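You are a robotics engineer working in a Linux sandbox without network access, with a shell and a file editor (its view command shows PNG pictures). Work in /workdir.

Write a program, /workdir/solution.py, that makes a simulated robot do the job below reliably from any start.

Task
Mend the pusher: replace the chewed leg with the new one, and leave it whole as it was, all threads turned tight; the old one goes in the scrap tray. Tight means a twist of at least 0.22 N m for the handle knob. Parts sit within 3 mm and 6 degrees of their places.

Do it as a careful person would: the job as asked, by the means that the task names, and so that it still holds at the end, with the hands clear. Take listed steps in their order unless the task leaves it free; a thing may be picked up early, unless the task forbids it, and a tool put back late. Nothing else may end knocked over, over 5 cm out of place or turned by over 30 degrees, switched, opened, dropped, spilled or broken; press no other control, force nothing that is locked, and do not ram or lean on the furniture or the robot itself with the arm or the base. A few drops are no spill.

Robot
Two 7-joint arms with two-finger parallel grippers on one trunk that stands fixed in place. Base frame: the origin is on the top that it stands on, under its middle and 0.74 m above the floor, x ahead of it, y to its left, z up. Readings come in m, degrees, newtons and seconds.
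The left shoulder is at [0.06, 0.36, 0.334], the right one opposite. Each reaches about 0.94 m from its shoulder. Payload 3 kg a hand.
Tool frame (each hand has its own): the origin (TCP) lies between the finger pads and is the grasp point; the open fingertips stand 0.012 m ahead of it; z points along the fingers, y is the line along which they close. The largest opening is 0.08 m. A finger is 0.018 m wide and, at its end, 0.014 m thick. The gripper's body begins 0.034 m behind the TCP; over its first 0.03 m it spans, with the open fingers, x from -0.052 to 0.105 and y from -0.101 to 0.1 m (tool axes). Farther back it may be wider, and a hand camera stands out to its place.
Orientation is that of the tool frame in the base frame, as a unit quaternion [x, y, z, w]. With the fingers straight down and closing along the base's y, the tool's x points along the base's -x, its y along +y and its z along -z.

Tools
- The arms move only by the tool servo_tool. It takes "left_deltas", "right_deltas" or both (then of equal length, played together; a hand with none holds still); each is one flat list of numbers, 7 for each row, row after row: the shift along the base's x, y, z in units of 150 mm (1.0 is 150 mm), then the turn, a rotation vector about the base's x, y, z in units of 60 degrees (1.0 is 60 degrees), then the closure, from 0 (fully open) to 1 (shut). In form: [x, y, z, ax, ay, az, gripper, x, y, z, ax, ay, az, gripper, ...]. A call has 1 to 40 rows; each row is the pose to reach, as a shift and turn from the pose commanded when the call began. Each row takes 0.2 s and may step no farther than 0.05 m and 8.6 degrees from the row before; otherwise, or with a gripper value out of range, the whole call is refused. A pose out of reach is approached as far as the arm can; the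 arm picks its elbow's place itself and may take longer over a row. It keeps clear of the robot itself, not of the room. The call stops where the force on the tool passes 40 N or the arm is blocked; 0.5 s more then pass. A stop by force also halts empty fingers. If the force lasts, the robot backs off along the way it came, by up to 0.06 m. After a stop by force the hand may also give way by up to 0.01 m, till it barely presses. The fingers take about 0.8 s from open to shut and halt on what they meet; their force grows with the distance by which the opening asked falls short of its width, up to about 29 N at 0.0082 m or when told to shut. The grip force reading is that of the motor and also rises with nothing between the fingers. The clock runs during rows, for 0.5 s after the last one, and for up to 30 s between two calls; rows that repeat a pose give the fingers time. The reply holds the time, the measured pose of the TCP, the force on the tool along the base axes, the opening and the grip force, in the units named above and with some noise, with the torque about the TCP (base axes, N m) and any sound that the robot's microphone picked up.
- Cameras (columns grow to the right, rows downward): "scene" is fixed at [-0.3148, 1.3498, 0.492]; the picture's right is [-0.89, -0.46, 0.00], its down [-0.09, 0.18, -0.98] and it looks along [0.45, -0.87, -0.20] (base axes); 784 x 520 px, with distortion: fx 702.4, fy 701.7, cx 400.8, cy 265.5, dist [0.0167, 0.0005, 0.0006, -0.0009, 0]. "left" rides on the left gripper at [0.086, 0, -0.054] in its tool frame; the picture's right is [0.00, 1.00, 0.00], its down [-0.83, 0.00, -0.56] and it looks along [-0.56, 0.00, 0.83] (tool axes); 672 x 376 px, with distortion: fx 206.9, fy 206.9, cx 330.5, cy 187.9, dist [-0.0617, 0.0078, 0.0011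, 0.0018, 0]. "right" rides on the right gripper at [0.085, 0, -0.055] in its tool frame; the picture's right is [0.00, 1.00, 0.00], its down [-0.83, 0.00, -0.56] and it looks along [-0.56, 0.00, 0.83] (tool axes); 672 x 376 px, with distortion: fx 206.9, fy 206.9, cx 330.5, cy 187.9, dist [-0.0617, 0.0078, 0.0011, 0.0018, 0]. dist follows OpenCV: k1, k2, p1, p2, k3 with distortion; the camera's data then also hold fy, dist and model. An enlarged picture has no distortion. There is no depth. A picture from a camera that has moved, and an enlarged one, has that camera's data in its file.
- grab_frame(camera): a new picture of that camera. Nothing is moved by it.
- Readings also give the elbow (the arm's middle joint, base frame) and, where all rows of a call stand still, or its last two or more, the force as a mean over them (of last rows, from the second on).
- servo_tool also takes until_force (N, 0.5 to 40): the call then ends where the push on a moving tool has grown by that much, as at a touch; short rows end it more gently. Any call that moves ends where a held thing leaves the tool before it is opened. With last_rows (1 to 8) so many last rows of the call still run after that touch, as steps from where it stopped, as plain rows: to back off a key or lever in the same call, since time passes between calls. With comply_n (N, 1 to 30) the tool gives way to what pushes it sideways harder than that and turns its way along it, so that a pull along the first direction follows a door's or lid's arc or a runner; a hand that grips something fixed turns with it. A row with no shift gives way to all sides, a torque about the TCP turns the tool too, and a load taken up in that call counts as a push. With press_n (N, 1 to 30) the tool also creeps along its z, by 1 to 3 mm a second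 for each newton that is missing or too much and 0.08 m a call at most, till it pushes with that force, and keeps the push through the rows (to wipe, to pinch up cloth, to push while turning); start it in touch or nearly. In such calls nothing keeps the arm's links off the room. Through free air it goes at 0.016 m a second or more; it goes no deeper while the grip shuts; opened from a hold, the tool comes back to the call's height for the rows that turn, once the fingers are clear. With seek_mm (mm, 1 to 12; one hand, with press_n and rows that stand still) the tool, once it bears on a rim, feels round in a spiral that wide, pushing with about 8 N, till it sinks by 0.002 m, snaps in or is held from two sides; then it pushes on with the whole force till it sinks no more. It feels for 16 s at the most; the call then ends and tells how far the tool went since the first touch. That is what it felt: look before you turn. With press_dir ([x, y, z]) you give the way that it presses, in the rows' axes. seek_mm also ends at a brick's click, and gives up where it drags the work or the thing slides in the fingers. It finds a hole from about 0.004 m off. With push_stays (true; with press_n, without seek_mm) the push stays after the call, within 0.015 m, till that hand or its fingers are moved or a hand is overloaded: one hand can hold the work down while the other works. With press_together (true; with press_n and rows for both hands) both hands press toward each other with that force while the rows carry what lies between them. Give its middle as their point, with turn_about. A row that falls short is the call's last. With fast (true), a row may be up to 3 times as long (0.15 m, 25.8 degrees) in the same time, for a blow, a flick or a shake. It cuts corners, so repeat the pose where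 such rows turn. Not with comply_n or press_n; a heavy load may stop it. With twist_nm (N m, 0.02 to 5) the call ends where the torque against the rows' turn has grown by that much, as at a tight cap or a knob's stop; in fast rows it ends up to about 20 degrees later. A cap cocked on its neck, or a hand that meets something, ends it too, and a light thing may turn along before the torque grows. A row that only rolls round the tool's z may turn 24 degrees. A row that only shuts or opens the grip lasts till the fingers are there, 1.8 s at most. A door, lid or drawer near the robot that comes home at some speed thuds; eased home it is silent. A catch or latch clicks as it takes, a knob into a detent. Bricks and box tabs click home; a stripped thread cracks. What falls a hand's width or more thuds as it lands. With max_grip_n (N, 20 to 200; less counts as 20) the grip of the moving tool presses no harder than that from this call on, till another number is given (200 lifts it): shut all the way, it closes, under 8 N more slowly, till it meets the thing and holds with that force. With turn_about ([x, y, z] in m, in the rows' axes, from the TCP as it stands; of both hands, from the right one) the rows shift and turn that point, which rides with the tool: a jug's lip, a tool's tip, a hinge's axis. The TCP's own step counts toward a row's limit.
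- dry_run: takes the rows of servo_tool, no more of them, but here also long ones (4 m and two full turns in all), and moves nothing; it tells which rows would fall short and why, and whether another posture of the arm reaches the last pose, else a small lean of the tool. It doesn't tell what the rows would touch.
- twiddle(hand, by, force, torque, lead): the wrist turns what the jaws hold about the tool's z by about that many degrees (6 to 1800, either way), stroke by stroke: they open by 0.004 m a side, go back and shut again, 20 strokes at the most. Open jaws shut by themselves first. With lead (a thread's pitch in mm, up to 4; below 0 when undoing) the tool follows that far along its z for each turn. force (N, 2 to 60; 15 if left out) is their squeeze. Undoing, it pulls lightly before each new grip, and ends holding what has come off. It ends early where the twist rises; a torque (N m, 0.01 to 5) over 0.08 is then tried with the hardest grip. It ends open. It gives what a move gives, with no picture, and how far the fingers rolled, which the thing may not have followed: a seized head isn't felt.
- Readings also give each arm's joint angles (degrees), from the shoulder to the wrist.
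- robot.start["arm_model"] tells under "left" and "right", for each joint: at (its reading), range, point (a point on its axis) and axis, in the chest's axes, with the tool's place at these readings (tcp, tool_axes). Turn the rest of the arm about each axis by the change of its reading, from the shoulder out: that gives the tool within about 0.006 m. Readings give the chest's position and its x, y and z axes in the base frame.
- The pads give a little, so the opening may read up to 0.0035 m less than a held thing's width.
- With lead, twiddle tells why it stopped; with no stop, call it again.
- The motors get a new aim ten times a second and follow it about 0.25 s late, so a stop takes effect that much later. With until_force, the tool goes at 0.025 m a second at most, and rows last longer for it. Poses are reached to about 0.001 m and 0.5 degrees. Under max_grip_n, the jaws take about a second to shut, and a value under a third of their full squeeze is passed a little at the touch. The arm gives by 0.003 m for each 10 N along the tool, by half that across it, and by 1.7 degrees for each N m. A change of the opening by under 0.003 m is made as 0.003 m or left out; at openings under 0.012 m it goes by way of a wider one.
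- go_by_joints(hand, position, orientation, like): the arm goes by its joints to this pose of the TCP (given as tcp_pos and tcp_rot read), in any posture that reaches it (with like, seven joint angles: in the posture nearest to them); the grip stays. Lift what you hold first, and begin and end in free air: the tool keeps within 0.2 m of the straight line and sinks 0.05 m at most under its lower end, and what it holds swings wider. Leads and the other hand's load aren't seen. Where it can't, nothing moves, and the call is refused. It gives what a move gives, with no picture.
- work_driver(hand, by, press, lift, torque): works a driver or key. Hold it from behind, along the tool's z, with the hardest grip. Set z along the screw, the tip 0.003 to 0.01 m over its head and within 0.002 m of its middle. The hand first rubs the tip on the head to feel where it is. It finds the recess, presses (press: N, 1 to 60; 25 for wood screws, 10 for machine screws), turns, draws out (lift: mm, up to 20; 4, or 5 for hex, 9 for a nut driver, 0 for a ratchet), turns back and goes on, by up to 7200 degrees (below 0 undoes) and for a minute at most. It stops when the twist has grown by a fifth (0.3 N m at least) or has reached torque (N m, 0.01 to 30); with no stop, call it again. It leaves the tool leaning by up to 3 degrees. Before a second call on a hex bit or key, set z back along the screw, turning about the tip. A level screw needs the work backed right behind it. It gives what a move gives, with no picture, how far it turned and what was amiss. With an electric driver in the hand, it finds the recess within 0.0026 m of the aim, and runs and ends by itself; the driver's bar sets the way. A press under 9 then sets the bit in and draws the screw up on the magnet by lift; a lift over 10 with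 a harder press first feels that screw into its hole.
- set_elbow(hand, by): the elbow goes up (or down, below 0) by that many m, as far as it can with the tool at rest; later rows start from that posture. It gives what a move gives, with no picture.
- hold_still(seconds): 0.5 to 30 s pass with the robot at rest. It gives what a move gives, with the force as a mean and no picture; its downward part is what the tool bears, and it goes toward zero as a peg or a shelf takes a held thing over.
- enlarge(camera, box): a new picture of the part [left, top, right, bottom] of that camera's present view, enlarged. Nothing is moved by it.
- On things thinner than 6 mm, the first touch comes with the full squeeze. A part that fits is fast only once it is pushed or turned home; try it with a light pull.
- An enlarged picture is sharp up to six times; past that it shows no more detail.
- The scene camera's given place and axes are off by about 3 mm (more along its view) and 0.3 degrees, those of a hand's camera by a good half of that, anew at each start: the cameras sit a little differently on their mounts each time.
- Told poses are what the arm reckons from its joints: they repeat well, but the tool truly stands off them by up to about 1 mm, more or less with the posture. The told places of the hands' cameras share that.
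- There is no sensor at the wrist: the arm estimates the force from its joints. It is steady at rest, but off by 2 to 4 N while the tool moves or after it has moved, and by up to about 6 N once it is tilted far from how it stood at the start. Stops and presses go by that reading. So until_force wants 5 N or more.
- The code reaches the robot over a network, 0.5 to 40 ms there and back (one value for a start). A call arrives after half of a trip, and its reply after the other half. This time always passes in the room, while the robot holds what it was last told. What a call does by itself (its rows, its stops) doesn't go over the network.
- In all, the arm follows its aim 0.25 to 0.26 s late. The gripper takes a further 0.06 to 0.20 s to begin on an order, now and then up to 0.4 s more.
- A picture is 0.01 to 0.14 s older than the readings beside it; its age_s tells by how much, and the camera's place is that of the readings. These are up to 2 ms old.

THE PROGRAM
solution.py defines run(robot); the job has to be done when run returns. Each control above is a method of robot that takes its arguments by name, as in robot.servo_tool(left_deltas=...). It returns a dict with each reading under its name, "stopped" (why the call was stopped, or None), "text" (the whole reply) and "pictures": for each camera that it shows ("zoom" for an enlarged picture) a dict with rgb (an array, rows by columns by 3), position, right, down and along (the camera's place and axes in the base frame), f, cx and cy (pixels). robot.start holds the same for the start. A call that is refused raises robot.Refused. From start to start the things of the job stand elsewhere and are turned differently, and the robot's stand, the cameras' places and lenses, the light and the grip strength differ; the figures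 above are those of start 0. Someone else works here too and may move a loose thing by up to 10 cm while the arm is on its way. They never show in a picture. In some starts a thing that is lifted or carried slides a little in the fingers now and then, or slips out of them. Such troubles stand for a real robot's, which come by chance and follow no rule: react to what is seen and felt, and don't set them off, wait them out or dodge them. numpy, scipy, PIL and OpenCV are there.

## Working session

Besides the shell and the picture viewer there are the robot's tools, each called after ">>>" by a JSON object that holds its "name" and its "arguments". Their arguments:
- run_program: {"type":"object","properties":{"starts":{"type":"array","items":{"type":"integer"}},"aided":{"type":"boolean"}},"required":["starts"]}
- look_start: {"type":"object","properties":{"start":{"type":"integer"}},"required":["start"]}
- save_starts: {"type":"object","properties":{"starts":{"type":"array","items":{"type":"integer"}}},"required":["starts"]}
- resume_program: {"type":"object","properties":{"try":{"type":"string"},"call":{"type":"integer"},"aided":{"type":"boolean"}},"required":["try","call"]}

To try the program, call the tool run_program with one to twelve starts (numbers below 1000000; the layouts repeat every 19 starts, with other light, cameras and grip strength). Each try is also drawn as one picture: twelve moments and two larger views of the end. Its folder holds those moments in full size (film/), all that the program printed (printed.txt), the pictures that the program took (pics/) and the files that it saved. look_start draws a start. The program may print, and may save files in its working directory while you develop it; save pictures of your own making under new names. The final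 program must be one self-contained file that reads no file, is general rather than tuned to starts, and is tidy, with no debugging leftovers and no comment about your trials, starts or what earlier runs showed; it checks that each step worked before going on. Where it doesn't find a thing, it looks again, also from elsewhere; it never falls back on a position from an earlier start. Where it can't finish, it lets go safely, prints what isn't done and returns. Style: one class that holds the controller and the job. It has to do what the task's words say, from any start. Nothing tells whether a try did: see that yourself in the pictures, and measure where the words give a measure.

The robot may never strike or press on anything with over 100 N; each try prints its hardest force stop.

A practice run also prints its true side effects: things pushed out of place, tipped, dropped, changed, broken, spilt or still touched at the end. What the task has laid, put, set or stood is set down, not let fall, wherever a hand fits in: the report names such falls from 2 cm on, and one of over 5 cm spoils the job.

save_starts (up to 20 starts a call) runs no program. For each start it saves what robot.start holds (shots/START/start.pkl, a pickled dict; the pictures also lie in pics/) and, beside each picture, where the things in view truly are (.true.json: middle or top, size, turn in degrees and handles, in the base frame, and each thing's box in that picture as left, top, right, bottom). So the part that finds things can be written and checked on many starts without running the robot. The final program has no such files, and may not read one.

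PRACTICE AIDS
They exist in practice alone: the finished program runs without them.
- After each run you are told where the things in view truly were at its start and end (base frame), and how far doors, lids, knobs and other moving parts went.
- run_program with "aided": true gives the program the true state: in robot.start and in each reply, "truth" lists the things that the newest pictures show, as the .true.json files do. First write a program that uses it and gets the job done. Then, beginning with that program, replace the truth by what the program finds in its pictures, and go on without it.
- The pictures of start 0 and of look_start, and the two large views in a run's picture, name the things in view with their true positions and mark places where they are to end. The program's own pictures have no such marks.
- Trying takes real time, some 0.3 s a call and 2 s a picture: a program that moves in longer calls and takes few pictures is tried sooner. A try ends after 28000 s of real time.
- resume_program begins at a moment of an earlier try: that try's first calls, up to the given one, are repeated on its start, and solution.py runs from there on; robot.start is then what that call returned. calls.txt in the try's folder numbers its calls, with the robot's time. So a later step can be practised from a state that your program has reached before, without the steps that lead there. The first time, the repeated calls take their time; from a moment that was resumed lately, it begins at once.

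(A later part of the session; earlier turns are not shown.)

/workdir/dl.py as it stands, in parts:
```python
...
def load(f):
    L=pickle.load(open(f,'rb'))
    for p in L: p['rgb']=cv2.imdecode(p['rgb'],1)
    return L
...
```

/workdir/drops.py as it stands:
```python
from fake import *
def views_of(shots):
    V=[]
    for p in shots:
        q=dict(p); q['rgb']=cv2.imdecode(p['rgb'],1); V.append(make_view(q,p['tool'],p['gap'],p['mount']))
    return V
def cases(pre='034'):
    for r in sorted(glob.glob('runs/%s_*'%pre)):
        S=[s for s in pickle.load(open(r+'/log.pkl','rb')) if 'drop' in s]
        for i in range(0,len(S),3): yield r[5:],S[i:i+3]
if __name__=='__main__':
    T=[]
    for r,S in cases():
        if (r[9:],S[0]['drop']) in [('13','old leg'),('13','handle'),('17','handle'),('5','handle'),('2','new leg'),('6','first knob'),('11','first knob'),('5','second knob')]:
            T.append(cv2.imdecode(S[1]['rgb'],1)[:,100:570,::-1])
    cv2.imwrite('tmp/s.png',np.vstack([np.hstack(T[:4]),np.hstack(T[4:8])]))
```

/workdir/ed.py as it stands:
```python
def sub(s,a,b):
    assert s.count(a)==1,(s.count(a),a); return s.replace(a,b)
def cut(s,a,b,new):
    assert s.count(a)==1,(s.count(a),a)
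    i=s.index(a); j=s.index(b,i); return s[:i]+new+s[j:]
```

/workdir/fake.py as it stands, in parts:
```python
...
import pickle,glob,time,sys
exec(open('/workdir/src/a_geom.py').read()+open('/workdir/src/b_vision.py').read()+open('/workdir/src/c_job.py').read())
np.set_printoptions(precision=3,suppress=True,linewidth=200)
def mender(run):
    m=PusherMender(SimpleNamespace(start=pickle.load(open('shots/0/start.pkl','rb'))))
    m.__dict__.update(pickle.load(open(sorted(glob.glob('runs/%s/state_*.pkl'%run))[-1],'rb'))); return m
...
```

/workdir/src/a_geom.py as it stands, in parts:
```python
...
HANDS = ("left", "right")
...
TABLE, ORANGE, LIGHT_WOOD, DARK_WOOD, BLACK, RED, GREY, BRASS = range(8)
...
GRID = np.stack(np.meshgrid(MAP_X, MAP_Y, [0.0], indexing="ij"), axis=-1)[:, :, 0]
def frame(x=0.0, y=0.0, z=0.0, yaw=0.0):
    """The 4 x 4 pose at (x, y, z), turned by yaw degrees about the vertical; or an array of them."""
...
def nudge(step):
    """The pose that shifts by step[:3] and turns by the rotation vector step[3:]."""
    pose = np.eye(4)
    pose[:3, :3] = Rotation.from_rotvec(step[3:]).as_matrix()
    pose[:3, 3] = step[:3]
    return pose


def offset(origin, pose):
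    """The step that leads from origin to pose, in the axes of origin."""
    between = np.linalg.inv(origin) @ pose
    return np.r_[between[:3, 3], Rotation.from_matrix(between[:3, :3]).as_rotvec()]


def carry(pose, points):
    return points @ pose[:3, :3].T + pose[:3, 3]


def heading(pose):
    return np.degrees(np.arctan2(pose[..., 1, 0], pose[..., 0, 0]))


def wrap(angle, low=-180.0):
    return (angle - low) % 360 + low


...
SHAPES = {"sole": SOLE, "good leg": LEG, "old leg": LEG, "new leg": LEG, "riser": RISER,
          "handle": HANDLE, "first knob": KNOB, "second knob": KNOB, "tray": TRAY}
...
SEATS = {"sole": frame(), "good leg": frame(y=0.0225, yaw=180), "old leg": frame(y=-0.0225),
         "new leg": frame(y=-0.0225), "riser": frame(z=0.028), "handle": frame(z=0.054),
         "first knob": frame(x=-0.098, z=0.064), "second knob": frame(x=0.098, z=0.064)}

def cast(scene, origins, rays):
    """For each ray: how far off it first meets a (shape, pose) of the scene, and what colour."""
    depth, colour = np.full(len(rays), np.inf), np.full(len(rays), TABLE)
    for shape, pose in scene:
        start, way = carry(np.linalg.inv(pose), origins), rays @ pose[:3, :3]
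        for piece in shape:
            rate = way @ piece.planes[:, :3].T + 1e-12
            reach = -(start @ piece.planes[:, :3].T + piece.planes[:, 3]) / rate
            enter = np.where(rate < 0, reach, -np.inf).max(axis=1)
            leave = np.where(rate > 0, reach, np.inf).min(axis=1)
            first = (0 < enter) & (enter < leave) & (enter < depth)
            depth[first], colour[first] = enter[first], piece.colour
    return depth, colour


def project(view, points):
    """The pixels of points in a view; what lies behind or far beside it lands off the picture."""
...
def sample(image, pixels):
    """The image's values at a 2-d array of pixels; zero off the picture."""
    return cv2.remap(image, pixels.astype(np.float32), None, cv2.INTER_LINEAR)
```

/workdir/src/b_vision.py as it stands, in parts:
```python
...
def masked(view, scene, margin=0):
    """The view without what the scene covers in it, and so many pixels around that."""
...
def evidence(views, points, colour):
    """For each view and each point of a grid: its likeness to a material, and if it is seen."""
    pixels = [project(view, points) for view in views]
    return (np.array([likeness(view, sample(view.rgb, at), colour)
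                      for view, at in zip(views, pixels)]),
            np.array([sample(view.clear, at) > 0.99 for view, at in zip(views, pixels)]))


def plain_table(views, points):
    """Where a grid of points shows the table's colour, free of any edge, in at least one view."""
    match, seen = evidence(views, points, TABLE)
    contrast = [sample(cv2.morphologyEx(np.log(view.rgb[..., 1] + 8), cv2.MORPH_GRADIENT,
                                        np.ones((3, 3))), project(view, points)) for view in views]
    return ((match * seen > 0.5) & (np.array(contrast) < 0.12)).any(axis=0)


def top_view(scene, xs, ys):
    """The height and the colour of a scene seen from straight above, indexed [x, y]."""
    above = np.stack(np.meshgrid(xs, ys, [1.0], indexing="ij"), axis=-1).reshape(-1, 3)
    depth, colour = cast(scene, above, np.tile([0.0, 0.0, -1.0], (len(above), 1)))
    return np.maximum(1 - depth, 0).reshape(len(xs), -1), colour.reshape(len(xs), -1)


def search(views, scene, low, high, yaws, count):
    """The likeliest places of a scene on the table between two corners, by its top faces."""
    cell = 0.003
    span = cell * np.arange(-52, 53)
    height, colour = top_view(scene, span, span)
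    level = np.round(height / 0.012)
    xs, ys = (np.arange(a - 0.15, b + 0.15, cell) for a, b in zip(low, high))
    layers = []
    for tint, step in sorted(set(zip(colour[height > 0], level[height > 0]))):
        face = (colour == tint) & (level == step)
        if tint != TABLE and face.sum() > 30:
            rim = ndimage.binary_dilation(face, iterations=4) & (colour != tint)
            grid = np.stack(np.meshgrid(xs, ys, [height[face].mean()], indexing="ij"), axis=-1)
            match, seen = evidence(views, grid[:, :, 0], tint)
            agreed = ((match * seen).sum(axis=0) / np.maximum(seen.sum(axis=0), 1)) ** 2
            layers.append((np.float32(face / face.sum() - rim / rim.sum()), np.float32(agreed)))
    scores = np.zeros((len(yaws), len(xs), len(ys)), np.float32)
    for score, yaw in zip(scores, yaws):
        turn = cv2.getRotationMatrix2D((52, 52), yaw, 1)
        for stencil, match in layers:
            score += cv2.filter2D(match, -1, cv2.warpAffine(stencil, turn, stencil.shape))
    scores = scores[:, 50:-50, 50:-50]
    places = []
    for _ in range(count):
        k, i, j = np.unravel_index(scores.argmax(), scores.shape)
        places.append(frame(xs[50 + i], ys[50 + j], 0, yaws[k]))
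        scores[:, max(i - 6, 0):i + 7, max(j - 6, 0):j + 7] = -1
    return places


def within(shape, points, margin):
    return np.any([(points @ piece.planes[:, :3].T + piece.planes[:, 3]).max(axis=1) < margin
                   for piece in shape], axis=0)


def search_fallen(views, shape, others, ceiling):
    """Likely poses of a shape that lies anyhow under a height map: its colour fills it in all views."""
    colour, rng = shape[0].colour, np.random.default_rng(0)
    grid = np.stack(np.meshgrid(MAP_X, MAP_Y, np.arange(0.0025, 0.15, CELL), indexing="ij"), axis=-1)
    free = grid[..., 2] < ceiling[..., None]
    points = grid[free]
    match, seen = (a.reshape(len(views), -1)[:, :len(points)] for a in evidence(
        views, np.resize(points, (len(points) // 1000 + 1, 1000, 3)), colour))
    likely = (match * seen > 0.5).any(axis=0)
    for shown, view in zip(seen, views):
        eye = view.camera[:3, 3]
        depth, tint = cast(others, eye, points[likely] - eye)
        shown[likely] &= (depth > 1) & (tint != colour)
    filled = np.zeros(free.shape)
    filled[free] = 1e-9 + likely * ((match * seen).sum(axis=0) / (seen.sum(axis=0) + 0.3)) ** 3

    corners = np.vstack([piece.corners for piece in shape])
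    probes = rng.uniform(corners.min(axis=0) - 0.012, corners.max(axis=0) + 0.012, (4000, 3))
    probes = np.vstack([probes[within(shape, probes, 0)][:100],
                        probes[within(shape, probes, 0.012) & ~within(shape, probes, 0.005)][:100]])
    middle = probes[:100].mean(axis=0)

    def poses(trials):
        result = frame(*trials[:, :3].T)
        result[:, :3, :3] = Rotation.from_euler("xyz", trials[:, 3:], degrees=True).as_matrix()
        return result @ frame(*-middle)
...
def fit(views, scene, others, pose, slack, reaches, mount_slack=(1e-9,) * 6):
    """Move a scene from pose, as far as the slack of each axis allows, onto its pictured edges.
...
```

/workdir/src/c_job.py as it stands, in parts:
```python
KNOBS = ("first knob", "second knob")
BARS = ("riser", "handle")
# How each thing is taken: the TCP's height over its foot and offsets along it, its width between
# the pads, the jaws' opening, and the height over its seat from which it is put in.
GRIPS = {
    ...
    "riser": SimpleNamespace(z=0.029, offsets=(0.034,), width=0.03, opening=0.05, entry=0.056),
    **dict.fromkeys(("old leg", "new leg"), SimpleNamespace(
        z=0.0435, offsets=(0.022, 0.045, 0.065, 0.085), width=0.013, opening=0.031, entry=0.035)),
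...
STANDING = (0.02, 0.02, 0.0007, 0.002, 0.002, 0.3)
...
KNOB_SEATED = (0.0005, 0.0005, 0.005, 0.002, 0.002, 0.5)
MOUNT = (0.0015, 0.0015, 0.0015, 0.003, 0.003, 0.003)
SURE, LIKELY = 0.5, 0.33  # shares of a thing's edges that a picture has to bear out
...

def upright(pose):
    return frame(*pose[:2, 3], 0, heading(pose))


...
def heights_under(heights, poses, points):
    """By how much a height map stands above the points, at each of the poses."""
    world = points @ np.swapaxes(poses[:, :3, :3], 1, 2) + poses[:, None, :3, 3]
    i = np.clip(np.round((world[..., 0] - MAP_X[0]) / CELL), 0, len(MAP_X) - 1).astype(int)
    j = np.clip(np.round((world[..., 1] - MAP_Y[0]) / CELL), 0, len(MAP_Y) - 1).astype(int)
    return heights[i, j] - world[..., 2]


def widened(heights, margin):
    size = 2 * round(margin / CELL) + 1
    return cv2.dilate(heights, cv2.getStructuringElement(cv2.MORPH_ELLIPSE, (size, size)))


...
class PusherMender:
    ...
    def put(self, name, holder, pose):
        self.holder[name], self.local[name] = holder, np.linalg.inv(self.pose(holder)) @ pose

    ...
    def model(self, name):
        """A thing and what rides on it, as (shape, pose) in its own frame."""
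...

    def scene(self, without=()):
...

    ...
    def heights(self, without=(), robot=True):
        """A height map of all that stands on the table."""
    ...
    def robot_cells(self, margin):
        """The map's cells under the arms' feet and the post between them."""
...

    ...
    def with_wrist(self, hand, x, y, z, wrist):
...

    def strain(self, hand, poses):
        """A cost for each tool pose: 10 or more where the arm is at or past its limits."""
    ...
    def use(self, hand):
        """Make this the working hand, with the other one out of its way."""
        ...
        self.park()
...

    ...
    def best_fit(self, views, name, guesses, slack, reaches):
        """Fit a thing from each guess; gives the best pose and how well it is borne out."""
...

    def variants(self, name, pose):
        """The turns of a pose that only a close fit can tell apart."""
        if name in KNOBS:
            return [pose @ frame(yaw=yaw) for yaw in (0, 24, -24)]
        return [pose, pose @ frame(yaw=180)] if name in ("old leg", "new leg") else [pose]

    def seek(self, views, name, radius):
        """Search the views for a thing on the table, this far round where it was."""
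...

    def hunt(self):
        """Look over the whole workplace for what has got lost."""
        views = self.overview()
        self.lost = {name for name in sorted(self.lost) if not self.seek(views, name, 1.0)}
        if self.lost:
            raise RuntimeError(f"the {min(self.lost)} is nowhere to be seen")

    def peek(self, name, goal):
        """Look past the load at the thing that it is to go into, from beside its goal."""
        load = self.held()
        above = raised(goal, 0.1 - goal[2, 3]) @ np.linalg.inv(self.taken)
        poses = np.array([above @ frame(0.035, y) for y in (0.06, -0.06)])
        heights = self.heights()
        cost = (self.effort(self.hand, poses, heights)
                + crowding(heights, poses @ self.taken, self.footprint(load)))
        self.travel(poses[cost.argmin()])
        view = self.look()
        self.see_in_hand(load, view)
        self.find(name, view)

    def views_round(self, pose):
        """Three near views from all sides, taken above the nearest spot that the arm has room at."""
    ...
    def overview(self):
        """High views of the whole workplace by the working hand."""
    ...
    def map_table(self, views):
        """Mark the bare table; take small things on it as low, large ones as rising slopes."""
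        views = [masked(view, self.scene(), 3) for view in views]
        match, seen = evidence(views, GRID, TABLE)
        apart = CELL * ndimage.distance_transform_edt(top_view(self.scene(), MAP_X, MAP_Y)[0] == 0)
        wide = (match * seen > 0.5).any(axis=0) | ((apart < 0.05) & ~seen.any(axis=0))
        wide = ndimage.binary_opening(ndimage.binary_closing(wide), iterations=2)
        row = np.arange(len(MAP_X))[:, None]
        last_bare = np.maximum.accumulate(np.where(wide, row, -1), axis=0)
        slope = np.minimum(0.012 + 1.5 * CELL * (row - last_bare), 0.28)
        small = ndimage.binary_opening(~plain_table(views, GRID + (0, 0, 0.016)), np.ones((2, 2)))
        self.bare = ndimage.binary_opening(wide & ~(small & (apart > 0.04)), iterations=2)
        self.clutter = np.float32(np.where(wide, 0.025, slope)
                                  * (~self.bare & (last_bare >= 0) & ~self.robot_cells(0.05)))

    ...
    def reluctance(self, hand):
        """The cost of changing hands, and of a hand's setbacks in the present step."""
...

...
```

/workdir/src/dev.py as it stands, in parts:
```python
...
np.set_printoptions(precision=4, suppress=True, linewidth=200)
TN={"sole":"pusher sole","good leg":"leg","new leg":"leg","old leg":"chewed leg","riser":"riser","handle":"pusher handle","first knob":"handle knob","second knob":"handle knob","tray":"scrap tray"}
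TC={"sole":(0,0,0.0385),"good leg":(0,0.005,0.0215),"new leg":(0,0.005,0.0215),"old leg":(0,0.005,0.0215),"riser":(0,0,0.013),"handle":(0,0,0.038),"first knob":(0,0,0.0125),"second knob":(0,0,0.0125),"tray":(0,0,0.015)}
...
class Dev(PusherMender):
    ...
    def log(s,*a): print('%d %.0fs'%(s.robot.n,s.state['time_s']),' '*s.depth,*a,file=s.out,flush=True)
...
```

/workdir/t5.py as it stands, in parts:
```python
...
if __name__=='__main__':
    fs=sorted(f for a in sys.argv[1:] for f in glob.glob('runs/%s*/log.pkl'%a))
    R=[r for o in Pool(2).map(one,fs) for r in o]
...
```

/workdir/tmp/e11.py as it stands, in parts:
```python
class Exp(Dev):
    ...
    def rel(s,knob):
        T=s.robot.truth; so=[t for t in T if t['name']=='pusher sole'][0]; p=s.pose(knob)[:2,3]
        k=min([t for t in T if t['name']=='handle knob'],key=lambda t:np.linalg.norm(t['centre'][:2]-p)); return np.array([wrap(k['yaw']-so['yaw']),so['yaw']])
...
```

View /workdir/tmp/s.png

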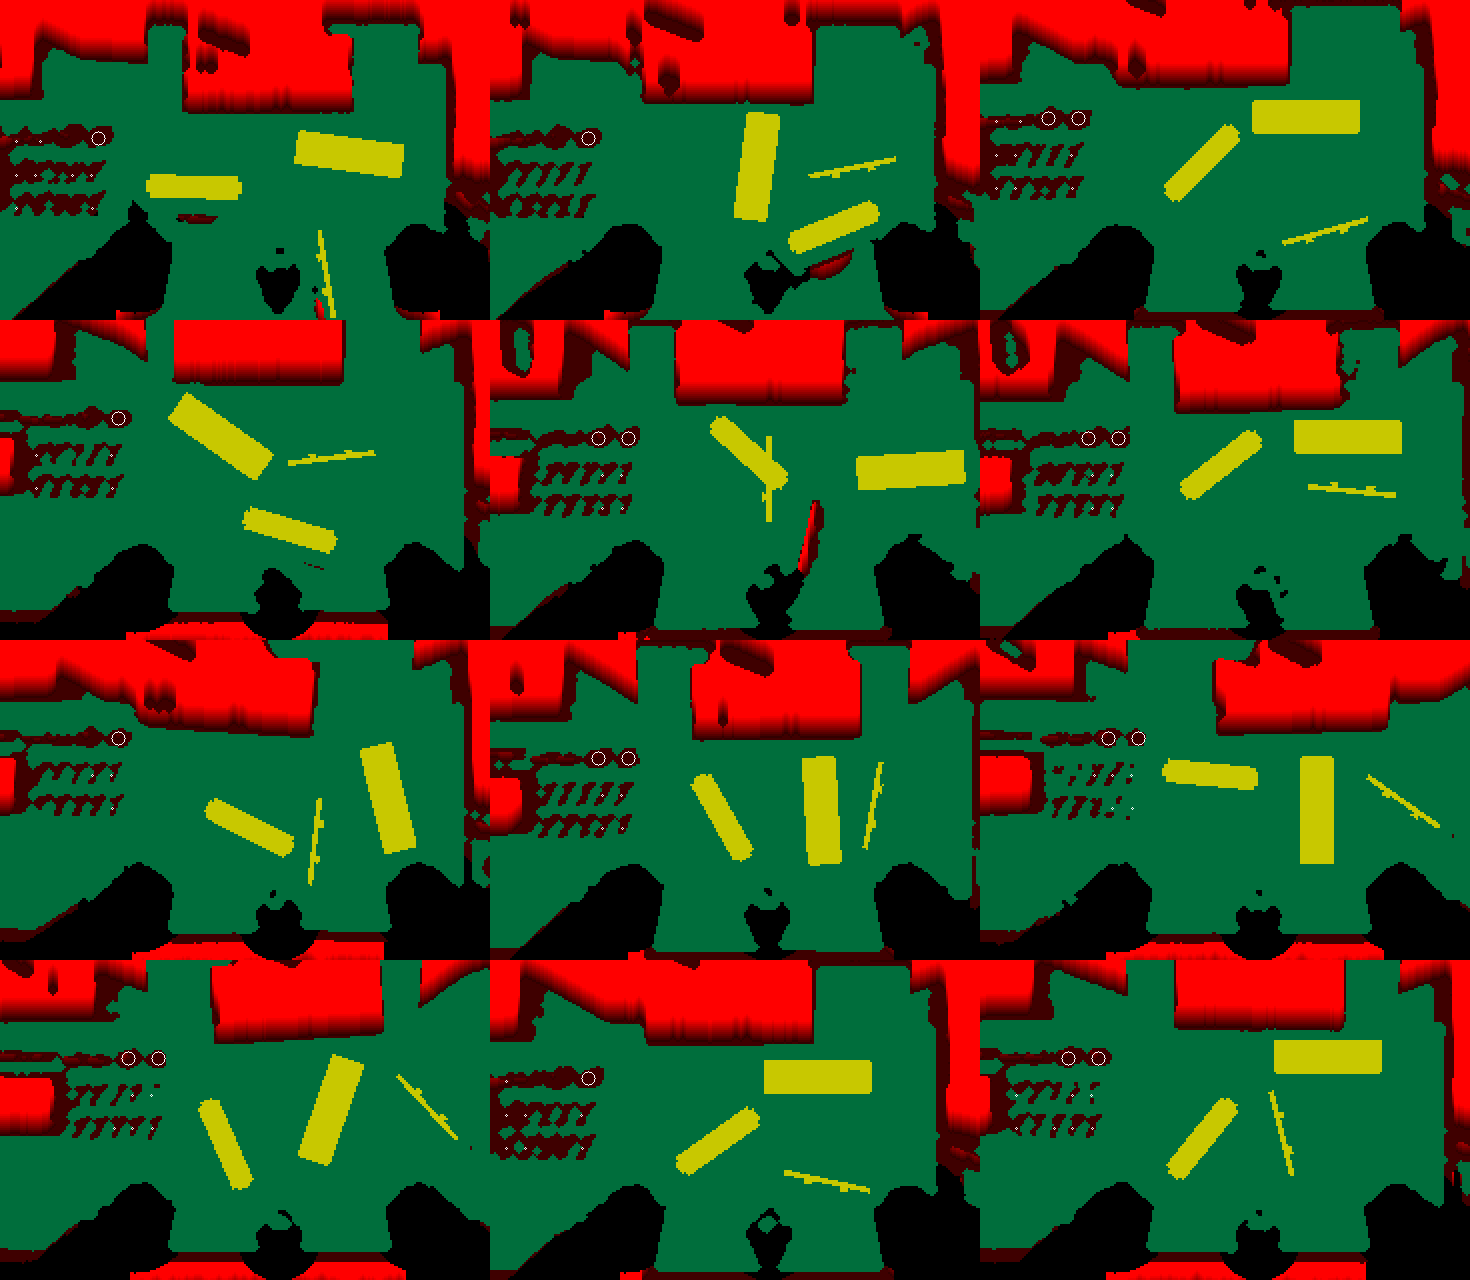

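```bash
cd /workdir && python - <<'E'
from ed import *
s=open('src/b_vision.py').read()
s=cut(s,'def plain_table(','def top_view(','''def unlike_table(views, points):
    """Where no view that sees a point of a grid shows plain table there, free of any edge."""
    match, seen = evidence(views, points, TABLE)
    contrast = [sample(cv2.morphologyEx(np.log(view.rgb[..., 1] + 8), cv2.MORPH_GRADIENT,
                                        np.ones((3, 3))), project(view, points)) for view in views]
    return seen.any(axis=0) & ~((match * seen > 0.5) & (np.array(contrast) < 0.12)).any(axis=0)


''')
open('src/b_vision.py','w').write(s)
s=open('src/c_job.py').read()
s=sub(s,'''((apart < 0.05) & ~seen.any(axis=0))
        wide = ndimage.binary_opening(ndimage.binary_closing(wide), iterations=2)
''','''((apart < 0.09) & ~seen.any(axis=0))
        patches, _ = ndimage.label(ndimage.binary_opening(ndimage.binary_closing(wide), iterations=2))
        wide = patches == np.bincount(patches[patches > 0]).argmax()
''')
s=sub(s,'~plain_table(views','unlike_table(views')
open('src/c_job.py','w').write(s)
E
cat > t11.py <<'E'
# survey test on logged overviews
from drops import *
TN={"sole":"pusher sole","new leg":"leg","tray":"scrap tray"}
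def one(r):
    m=mender(r[5:]); m.holder,m.local={},{}; S=pickle.load(open(r+'/log.pkl','rb'))[:4]; V=views_of(S); out=r[5:]
    bf=m.best_fit; R=[]
    def spy(*a): x=bf(*a); R.append(x); return x
    m.best_fit=spy
    for name in ("sole","tray","new leg"):
        m.put(name,None,frame(0.3))
        if name=="sole":
            for part in SEATS.keys()-{"sole","new leg"}: m.holder[part],m.local[part]="sole",SEATS[part]
        ok=m.seek(V,name,1.0); p,sup=R[-1]
        d=min(np.linalg.norm(np.array(t['centre'][:2])-carry(p,np.array([0,0.005*(name=='new leg'),0]))[:2]) for s in S for t in s['truth'] if t['name']==TN[name])
        out+='  %s %.2f %.1fmm'%(name,sup,d*1000)
    return out
if __name__=='__main__':
    from multiprocessing import Pool
    for l in Pool(2).imap(one,sorted(sum([glob.glob('runs/%s*'%a) for a in sys.argv[1:]],[]))): print(l,flush=True)
E
python t11.py 031 034
```

```text
031_start1  sole 0.63 1.2mm  tray 0.82 0.8mm  new leg 0.80 1.5mm
031_start10  sole 0.54 1.3mm  tray 0.86 3.1mm  new leg 0.84 0.7mm
031_start12  sole 0.69 2.2mm  tray 0.85 1.2mm  new leg 0.97 1.6mm
031_start14  sole 0.65 1.7mm  tray 0.80 1.0mm  new leg 0.92 8.1mm
031_start16  sole 0.67 1.2mm  tray 0.97 0.5mm  new leg 0.84 2.2mm
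031_start17  sole 0.78 1.1mm  tray 0.97 1.6mm  new leg 0.93 2.2mm
031_start3  sole 0.55 1.8mm  tray 0.87 1.5mm  new leg 0.70 1.5mm
031_start37  sole 0.67 1.6mm  tray 0.80 1.5mm  new leg 0.77 0.8mm
031_start42  sole 0.67 2.3mm  tray 0.91 2.1mm  new leg 0.82 1.3mm
031_start7  sole 0.73 0.1mm  tray 0.94 1.6mm  new leg 0.10 69.2mm
031_start8  sole 0.68 1.6mm  tray 0.95 2.1mm  new leg 0.83 0.4mm
031_start9  sole 0.75 1.4mm  tray 0.93 1.2mm  new leg 0.95 1.1mm
034_start10  sole 0.61 0.8mm  tray 0.87 2.7mm  new leg 0.90 0.4mm
034_start11  sole 0.69 1.3mm  tray 0.93 0.7mm  new leg 0.98 2.0mm
034_start12  sole 0.69 2.0mm  tray 0.92 1.5mm  new leg 0.96 1.5mm
034_start13  sole 0.73 2.7mm  tray 0.82 3.0mm  new leg 0.23 16.3mm
034_start16  sole 0.63 1.3mm  tray 0.96 0.5mm  new leg 0.78 1.9mm
034_start17  sole 0.79 0.9mm  tray 0.98 1.6mm  new leg 0.95 2.3mm
034_start2  sole 0.66 2.0mm  tray 0.86 1.0mm  new leg 0.95 0.2mm
034_start5  sole 0.61 2.0mm  tray 0.88 3.9mm  new leg 0.57 1.1mm
034_start6  sole 0.67 2.7mm  tray 0.87 1.8mm  new leg 0.76 1.8mm
034_start8  sole 0.67 1.6mm  tray 0.95 2.1mm  new leg 0.84 0.4mm
```

```bash
cd /workdir && cat > t12.py <<'E'
from drops import *
T=[]
for r in sys.argv[1:]:
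    m=mender(r); m.holder,m.local={},{}; S=pickle.load(open('runs/'+r+'/log.pkl','rb'))[:4]; V=views_of(S)
    for name in ("sole","tray","new leg"):
        m.put(name,None,frame(0.3))
        if name=="sole":
            for part in SEATS.keys()-{"sole","new leg"}: m.holder[part],m.local[part]="sole",SEATS[part]
        if name!='new leg': m.seek(V,name,1.0)
    others=m.scene(['new leg'])
    P=search([masked(v,others,1) for v in V],m.model('new leg'),(-0.06,-0.55),(0.7,0.5),np.arange(-90,90,5),3)
    print([(p[:2,3],heading(p)) for p in P],[(t['centre'],t['yaw']) for t in S[0]['truth']+S[2]['truth'] if t['name']=='leg'])
    for p in P:
        for g in m.variants('new leg',p):
            q,sup,_=fit(V,m.model('new leg'),others,g,STANDING,(9,5,3,2)); print('  ',q[:2,3],heading(q),sup)
    T.append(np.hstack([v.rgb[:300,100:570,::-1].astype(np.uint8) for v in V]))
cv2.imwrite('tmp/s.png',np.vstack(T))
E
python t12.py 031_start7 034_start13
```

```text
[(array([ 0.324, -0.322]), np.float64(45.0)), (array([ 0.414, -0.256]), np.float64(35.0)), (array([ 0.435, -0.268]), np.float64(-90.0))] [([0.368, -0.287, 0.022], -142.0), ([0.257, -0.074, 0.022], 56.0), ([0.368, -0.287, 0.022], -142.0), ([0.257, -0.074, 0.022], 56.0)]
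   [ 0.334 -0.308] 38.12477051759474 0.048723023344559295
   [ 0.318 -0.321] -141.99939104671031 0.04027245928723084
   [ 0.408 -0.25 ] 38.22535486075389 0.09778237766220609
   [ 0.38  -0.272] -141.9181951312943 0.07529540949475272
   [ 0.428 -0.263] -100.58389311871808 0.1017112318750547
   [ 0.451 -0.274] 97.16021541109055 0.07409552434715909
[(array([ 0.183, -0.112]), np.float64(-14.999999999999998)), (array([ 0.078, -0.079]), np.float64(5.0)), (array([ 0.075, -0.058]), np.float64(29.999999999999996))] [([0.129, -0.098, 0.022], 168.0), ([0.377, 0.04, 0.022], 48.0), ([0.129, -0.098, 0.022], 168.0), ([0.377, 0.04, 0.022], 48.0)]
   [ 0.159 -0.099] -12.494747185318868 0.07351373837756224
   [ 0.151 -0.097] 167.59029667316975 0.04453448677526506
   [ 0.082 -0.082] -12.12685323250265 0.08244993076995004
   [ 0.11  -0.085] 166.75745735527096 0.03313005125796415
   [ 0.098 -0.085] -12.163383878647068 0.07276504740947372
   [ 0.142 -0.082] 173.03566667803932 0.22913048417300955
```

View /workdir/tmp/s.png

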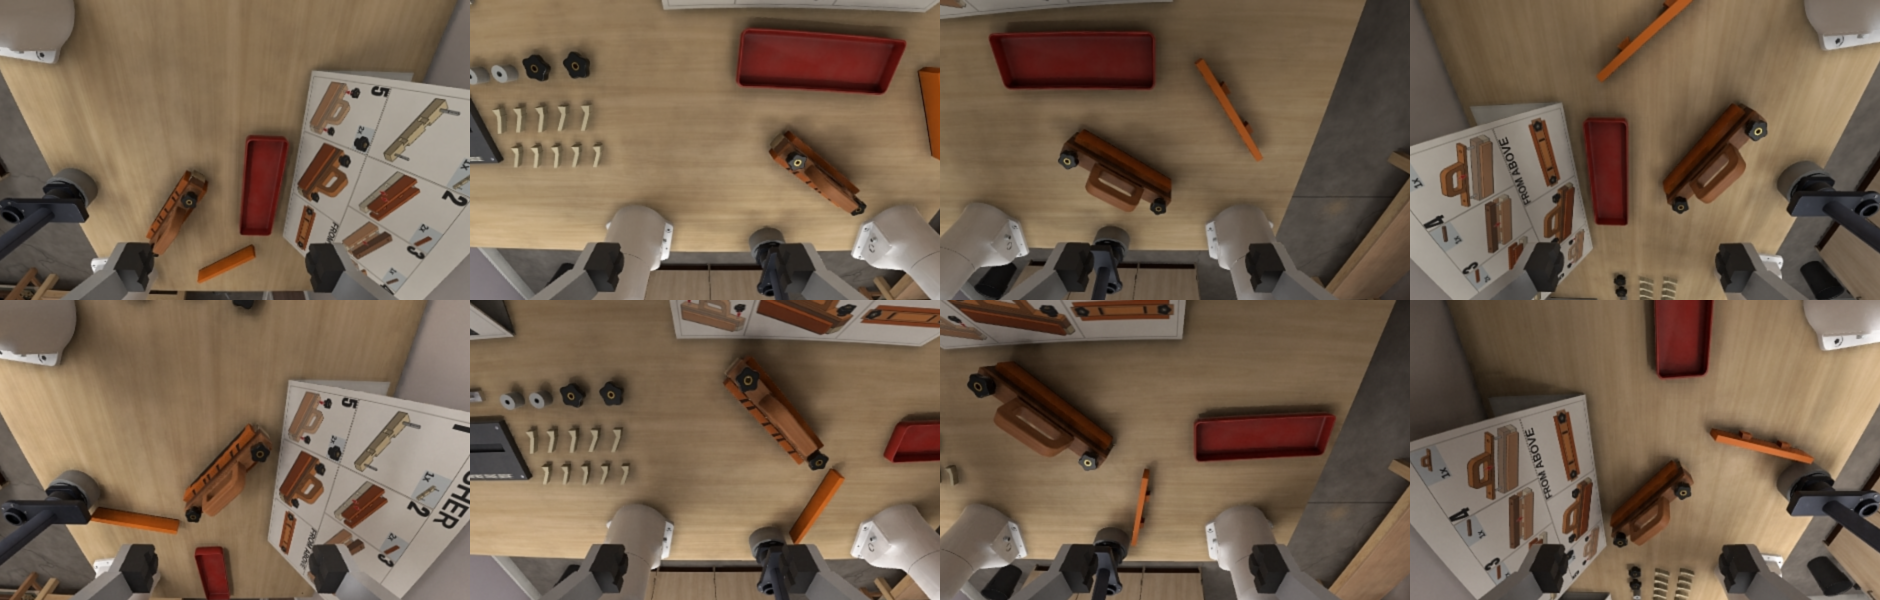

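```bash
cd /workdir && sed -i 's/face.sum() > 30/face.sum() > 60/' src/b_vision.py && python t11.py 031 034 029 | awk '{print $1,$3,$4,$6,$7,$10,$11}' | column -c 200
```

```text
bash: column: command not found
```

```bash
cd /workdir && python - <<'E'
from ed import *
s=open('src/a_geom.py').read()
s=sub(s,'''def wrap(''','''def tilt(pose):
    return np.degrees(np.arccos(np.clip(pose[2, 2], -1, 1)))


def rolled(degrees):
    return nudge([0, 0, 0, np.radians(degrees), 0, 0])


def wrap(''')
s=sub(s,'''def cast(''','''def spots_on(shape):
    return np.vstack([piece.spots for piece in shape])


def within(shape, points, margin):
    return np.any([(points @ piece.planes[:, :3].T + piece.planes[:, 3]).max(axis=1) < margin
                   for piece in shape], axis=0)


def cast(''')
open('src/a_geom.py','w').write(s)
s=open('src/b_vision.py').read()
s=cut(s,'def within(','def search_fallen(','')
s=sub(s,'''    corners = np.vstack([piece.corners for piece in shape])
    probes = rng.uniform(corners.min(axis=0) - 0.012, corners.max(axis=0) + 0.012, (4000, 3))''','''    spots = spots_on(shape)
    probes = rng.uniform(spots.min(axis=0) - 0.012, spots.max(axis=0) + 0.012, (4000, 3))''')
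open('src/b_vision.py','w').write(s)

s=open('src/c_job.py').read()
s=sub(s,'BARS = ("riser", "handle")\n','BARS = ("riser", "handle")\nLEGS = ("old leg", "new leg")\n')
s=sub(s,'**dict.fromkeys(("old leg", "new leg"), ','**dict.fromkeys(LEGS, ')
s=sub(s,'if name in ("old leg", "new leg") else [pose]','if name in LEGS else [pose]')
s=sub(s,'MOUNT = (','FALLEN = (0.01, 0.01, 0.01, 0.3, 0.3, 0.4)\nMOUNT = (')
s=cut(s,'    def hunt(self):','    def peek(','''    def locate(self, views, name, radius):
        """Search the views for a part that may lie anyhow, this far round where it was."""
        last, others, spots = self.pose(name), self.scene([name]), spots_on(SHAPES[name])
        ground = widened(self.heights([name], robot=False), 0.005)
        room = np.float32(self.bare & ~self.robot_cells(0))
        ceiling = room * (widened(ground, 0.03) + (0.04 if name in KNOBS else 0.09))
        ceiling *= np.linalg.norm(GRID[..., :2] - last[:2, 3], axis=-1) < radius
        seat = self.pose("sole") @ SEATS[name] @ frame(z=0.008 * (name in KNOBS))

        def merit(pose, support):
            """A fit's support, less for floating, sinking in or lying among other things."""
            if self.seated(name, pose):
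                return support + 0.1
            points = carry(pose, spots)
            hover = -heights_under(ground, pose[None], spots).max()
            overlap = sum(within(shape, carry(np.linalg.inv(at), points), -0.003).mean()
                          for shape, at in others)
            among = (heights_under(room, upright(pose)[None], spots * (1, 0, 0)) == 0).mean()
            return support - 50 * max(hover - 0.002, -0.002 - points[:, 2].min(), 0) - overlap - among

        fits = [self.best_fit(views, name, self.variants(name, guess)[:3 if name in KNOBS else 1],
                              FALLEN, (7, 4, 3, 2))
                for guess in [seat] + search_fallen(views, SHAPES[name], others, ceiling)]
        pose, support = max(fits, key=lambda result: merit(*result))
        if merit(pose, support) < (0.25 if name == "old leg" else LIKELY):
            return False
        self.put(name, None, max(lookalikes(name, pose), key=lambda alike: np.vdot(alike, last)))
        return True

    def seated(self, name, pose):
        """Whether a part at this pose sits on its seat; a knob may be anywhere on its thread."""
        seat = self.pose("sole") @ SEATS[name]
        step = min((offset(seat, alike) for alike in lookalikes(name, pose)), key=np.linalg.norm)
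        if name in KNOBS:
            askew = tilt(pose) > 12 or not -0.003 < step[2] < 0.012
        else:
            askew = np.linalg.norm(step[3:]) > 0.06 or abs(step[2]) > 0.003
        return not askew and np.linalg.norm(step[:2]) < 0.004

    def hunt(self, name):
        """Look for a lost thing from near where it was, or failing that over the whole workplace."""
        look_for = self.seek if name in ("sole", "tray") else self.locate
        for _ in range(2):
            spot = upright(self.pose(name))
            self.use(min(HANDS, key=lambda hand: self.reluctance(hand) + self.strain(
                hand, self.with_wrist(hand, *spot[:3, 3], -45)[None])[0]))
            views = self.views_round(spot)
            self.refit("sole", views)
            if look_for(views, name, 0.2) and np.linalg.norm((self.pose(name) - spot)[:2, 3]) < 0.1:
                return
            if np.allclose(spot, upright(self.pose(name))):
                look_for(self.overview(), name, 1.0)
        raise RuntimeError(f"the {name} is nowhere to be seen")

''')
s=sub(s,'''def upright(pose):''','''def grip_across(name, roll, along):
    """A frame for taking a bar from so many degrees round from its top, and its width there."""
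    spots = spots_on(SHAPES[name])
    _, ys, zs = carry(rolled(roll), spots[abs(spots[:, 0] - along) < 0.011]).T
    z = max(zs.max() - 0.012, (zs.min() + zs.max()) / 2 + 0.004)
    ys = ys[zs > z - 0.013]
    return rolled(-roll) @ frame(along, (ys.min() + ys.max()) / 2, z), np.ptp(ys)


def lookalikes(name, pose):
    """All poses in which a part looks as it does in this one."""
    turns = [frame(), frame(yaw=180)] if name in BARS else [frame()]
    if name == "riser":
        turns += [turn @ frame(z=0.026) @ rolled(180) for turn in turns]
    return [pose @ turn for turn in turns]


def upright(pose):''')
open('src/c_job.py','w').write(s)
E
cat > t7.py <<'E'
from drops import *
TN={"new leg":"leg","old leg":"chewed leg","riser":"riser","handle":"pusher handle","first knob":"handle knob","second knob":"handle knob"}
TC={"new leg":(0,0.005,0.0215),"old leg":(0,0.005,0.0215),"riser":(0,0,0.013),"handle":(0,0,0.038),"first knob":(0,0,0.0125),"second knob":(0,0,0.0125)}
def one(c):
    r,S=c; name=S[0]['drop']; V=views_of(S); P=S[0]['poses']; t0=time.time()
    m=mender(r); A=pickle.load(open('runs/%s/log.pkl'%r,'rb')); Q=[a for a in A[4:12] if 'new leg' in a['poses']][-1]['poses']
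    m.holder=dict.fromkeys(Q); m.local=dict(Q); m.map_table(views_of(A[:4]))
    m.holder=dict.fromkeys(P); m.local=dict(P); R=[]; bf=m.best_fit
    def spy(*a): x=bf(*a); R.append(x); return x
    m.best_fit=spy
    ok=m.locate(V,name,0.2); pose=m.pose(name); R.sort(key=lambda x:-x[1])
    sup=max([s for p,s in R if any(np.allclose(a,pose) for a in lookalikes(name,p))]+[0])
    ce=carry(pose,np.array(TC[name])); T=[t for s in S for t in s['truth'] if t['name']==TN[name]]
    t=min(T,key=lambda t:np.linalg.norm(t['centre']-ce))
    return (r,name,pose),'%s %s %s sup %.2f err %s tilt %.0f/%s seat %d z %.0f top %s  t %.0f'%(r[9:],name,ok,sup,np.round((ce-t['centre'])*1000),tilt(pose),t.get('tilt'),m.seated(name,pose),ce[2]*1000,' '.join('%.2f@%.0f'%(s,tilt(p)) for p,s in R[:4]),time.time()-t0)
if __name__=='__main__':
    from multiprocessing import Pool
    C=[c for c in cases() if len(sys.argv)<2 or any(a in c[1][0]['drop'] for a in sys.argv[1:])]; O=[]
    for o,l in Pool(2).imap(one,C): print(l,flush=True); O.append(o)
    pickle.dump(O,open('tmp/t7.pkl','wb'))
E
python t11.py 031 034 | awk '{printf "%s %s %s %s(%s); ", $1,$3,$6,$10,$11}'; echo; python t7.py knob
```

```text
031_start1 0.63 0.82 0.80(1.5mm); 031_start10 0.54 0.86 0.85(0.7mm); 031_start12 0.69 0.85 0.97(1.5mm); 031_start14 0.65 0.80 0.92(8.1mm); 031_start16 0.67 0.97 0.84(2.2mm); 031_start17 0.78 0.97 0.93(2.2mm); 031_start3 0.55 0.87 0.69(1.4mm); 031_start37 0.67 0.80 0.79(0.8mm); 031_start42 0.67 0.91 0.82(1.3mm); 031_start7 0.73 0.94 0.78(1.2mm); 031_start8 0.68 0.95 0.83(0.4mm); 031_start9 0.75 0.93 0.95(1.2mm); 034_start10 0.61 0.87 0.90(0.4mm); 034_start11 0.69 0.93 0.98(2.0mm); 034_start12 0.69 0.92 0.96(1.5mm); 034_start13 0.73 0.82 0.94(1.5mm); 034_start16 0.63 0.96 0.79(2.0mm); 034_start17 0.79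 0.98 0.95(2.3mm); 034_start2 0.66 0.86 0.95(0.3mm); 034_start5 0.62 0.88 0.58(0.9mm); 034_start6 0.67 0.87 0.76(1.9mm); 034_start8 0.67 0.95 0.85(0.3mm); 
11 first knob True sup 0.88 err [ 1. -0. -1.] tilt 88/90 seat 0 z 15 top 0.88@88 0.87@88 0.85@87 0.84@89  t 10
11 second knob True sup 0.87 err [0. 1. 1.] tilt 178/180 seat 0 z 14 top 0.87@178 0.73@40 0.73@164 0.73@147  t 8
12 first knob True sup 0.94 err [-0.  0.  1.] tilt 168/180 seat 0 z 14 top 0.94@168 0.94@168 0.93@174 0.93@166  t 10
13 first knob True sup 0.96 err [ 2. -0.  0.] tilt 5/0 seat 0 z 13 top 0.97@171 0.96@5 0.95@3 0.94@3  t 10
13 second knob True sup 0.82 err [ 1. -1.  0.] tilt 94/90 seat 0 z 16 top 0.82@94 0.81@94 0.77@87 0.76@85  t 11
17 first knob False sup 0.00 err [236.  56. -64.] tilt 0/0 seat 0 z 12 top 0.57@166 0.56@34 0.56@171 0.55@108  t 9
17 second knob True sup 0.98 err [-1.  1.  0.] tilt 2/0 seat 0 z 13 top 0.98@2 0.98@2 0.98@0 0.98@1  t 10
2 first knob True sup 0.98 err [-0.  1.  0.] tilt 2/0 seat 0 z 13 top 0.98@2 0.97@4 0.97@3 0.97@2  t 11
2 second knob True sup 0.74 err [-1.  0.  0.] tilt 93/90 seat 0 z 16 top 0.75@169 0.74@93 0.73@128 0.71@110  t 9
5 first knob True sup 0.95 err [ 1. -0.  1.] tilt 2/0 seat 0 z 14 top 0.95@2 0.94@2 0.94@3 0.93@2  t 10
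5 second knob True sup 0.87 err [ 0. -0. -1.] tilt 60/63 seat 0 z 14 top 0.87@60 0.85@64 0.83@60 0.82@61  t 11
6 first knob True sup 0.92 err [-1. -0. -0.] tilt 169/180 seat 0 z 13 top 0.92@169 0.87@170 0.86@169 0.86@166  t 10
6 second knob True sup 0.96 err [1. 1. 0.] tilt 3/0 seat 0 z 13 top 0.96@3 0.95@175 0.95@3 0.94@1  t 10
8 first knob True sup 0.87 err [ 0. -2. -0.] tilt 167/180 seat 0 z 13 top 0.90@160 0.87@167 0.73@129 0.73@136  t 10
8 second knob True sup 0.94 err [ 0. -0. -1.] tilt 2/0 seat 0 z 12 top 0.95@170 0.94@2 0.94@168 0.93@2  t 10
```

```bash
cd /workdir && python t7.py leg riser handle | cut -c1-130
```

```text
11 handle True sup 0.96 err [-1.  1. -0.] tilt 0/0 seat 0 z 38 top 0.96@0 0.96@0 0.96@0 0.96@0  t 6
11 old leg True sup 0.97 err [-1.  1. -1.] tilt 1/0 seat 0 z 64 top 0.97@1 0.97@1 0.85@8 0.84@9  t 6
11 new leg True sup 0.82 err [ 2.  2. -2.] tilt 92/90 seat 0 z 10 top 0.82@92 0.82@92 0.80@91 0.79@84  t 5
13 riser True sup 0.88 err [-0.  1. -1.] tilt 1/0 seat 0 z 12 top 0.88@179 0.88@179 0.65@96 0.63@96  t 5
13 old leg True sup 0.49 err [12.  4. -9.] tilt 28/90 seat 0 z 39 top 0.49@28 0.39@13 0.23@137 0.23@162  t 5
13 new leg True sup 0.58 err [  0.  -4. -18.] tilt 105/81 seat 0 z 29 top 0.58@105 0.41@55 0.40@112 0.39@62  t 6
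13 handle True sup 0.77 err [ 2. -1. -0.] tilt 63/63 seat 0 z 43 top 0.77@63 0.76@63 0.76@63 0.76@63  t 6
17 handle True sup 0.90 err [-1. -1.  0.] tilt 93/93 seat 0 z 13 top 0.90@93 0.90@93 0.90@93 0.90@93  t 6
17 old leg True sup 0.91 err [-1. -1. -1.] tilt 1/0 seat 1 z 21 top 0.98@6 0.91@1 0.90@1 0.56@4  t 5
17 new leg True sup 0.96 err [-0.  0. -1.] tilt 42/41 seat 0 z 16 top 0.96@42 0.96@42 0.96@42 0.95@42  t 6
17 riser True sup 0.80 err [ 1. -1. -1.] tilt 1/3 seat 0 z 35 top 0.80@1 0.72@172 0.69@102 0.67@101  t 5
2 old leg True sup 0.92 err [-1. -1. -1.] tilt 96/90 seat 0 z 11 top 0.92@96 0.92@96 0.92@96 0.91@96  t 6
2 new leg True sup 0.82 err [ 1.  0. -0.] tilt 49/52 seat 0 z 22 top 0.82@49 0.71@50 0.71@50 0.70@50  t 5
2 riser True sup 0.93 err [-0.  0. -0.] tilt 10/10 seat 0 z 30 top 0.93@10 0.93@170 0.73@76 0.73@76  t 5
2 handle True sup 0.80 err [-0.  1. -0.] tilt 0/0 seat 0 z 38 top 0.80@0 0.80@0 0.79@0 0.79@0  t 6
5 old leg True sup 0.92 err [-1.  0. -1.] tilt 95/90 seat 0 z 11 top 0.94@96 0.93@96 0.93@96 0.93@96  t 5
5 new leg True sup 0.94 err [ 2. -0.  0.] tilt 7/7 seat 0 z 34 top 0.94@7 0.93@7 0.93@7 0.93@7  t 5
5 riser True sup 0.91 err [-0.  0. -0.] tilt 1/0 seat 0 z 13 top 0.91@179 0.91@1 0.73@179 0.65@24  t 5
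5 handle True sup 0.72 err [-0. -1.  0.] tilt 55/55 seat 0 z 42 top 0.72@55 0.72@55 0.72@55 0.72@55  t 6
6 handle True sup 0.85 err [ 1.  1. -0.] tilt 0/0 seat 0 z 38 top 0.85@0 0.84@0 0.84@0 0.84@0  t 6
6 old leg True sup 0.86 err [ 1.  1. -1.] tilt 1/0 seat 1 z 21 top 0.86@1 0.86@1 0.86@1 0.86@1  t 5
8 handle True sup 0.86 err [-0. -0. -1.] tilt 0/0 seat 0 z 37 top 0.86@0 0.86@0 0.86@0 0.86@0  t 6
8 old leg True sup 0.89 err [-0. -0. -1.] tilt 0/0 seat 0 z 21 top 0.89@0 0.88@0 0.88@0 0.88@0  t 5
8 new leg True sup 0.75 err [ 0. -2. -1.] tilt 95/90 seat 0 z 37 top 0.75@95 0.75@95 0.74@95 0.55@66  t 6
```

```bash
cd /workdir && cat > t8.py <<'E'
from drops import *
T=[]
for r,S in cases():
    n=S[0]['drop']
    if r[9:]+n[0] in sys.argv[1:]:
        T.append(np.vstack([cv2.imdecode(s['rgb'],1)[20:280,190:490,::-1] for s in S[:2]]))
cv2.imwrite('tmp/s.png',np.vstack([np.hstack(T[:5]),np.hstack(T[5:10])]))
E
python t8.py 11n 13o 13h 17h 17n 2o 2n 5n 5h 8n
```

```text
(no output)
```

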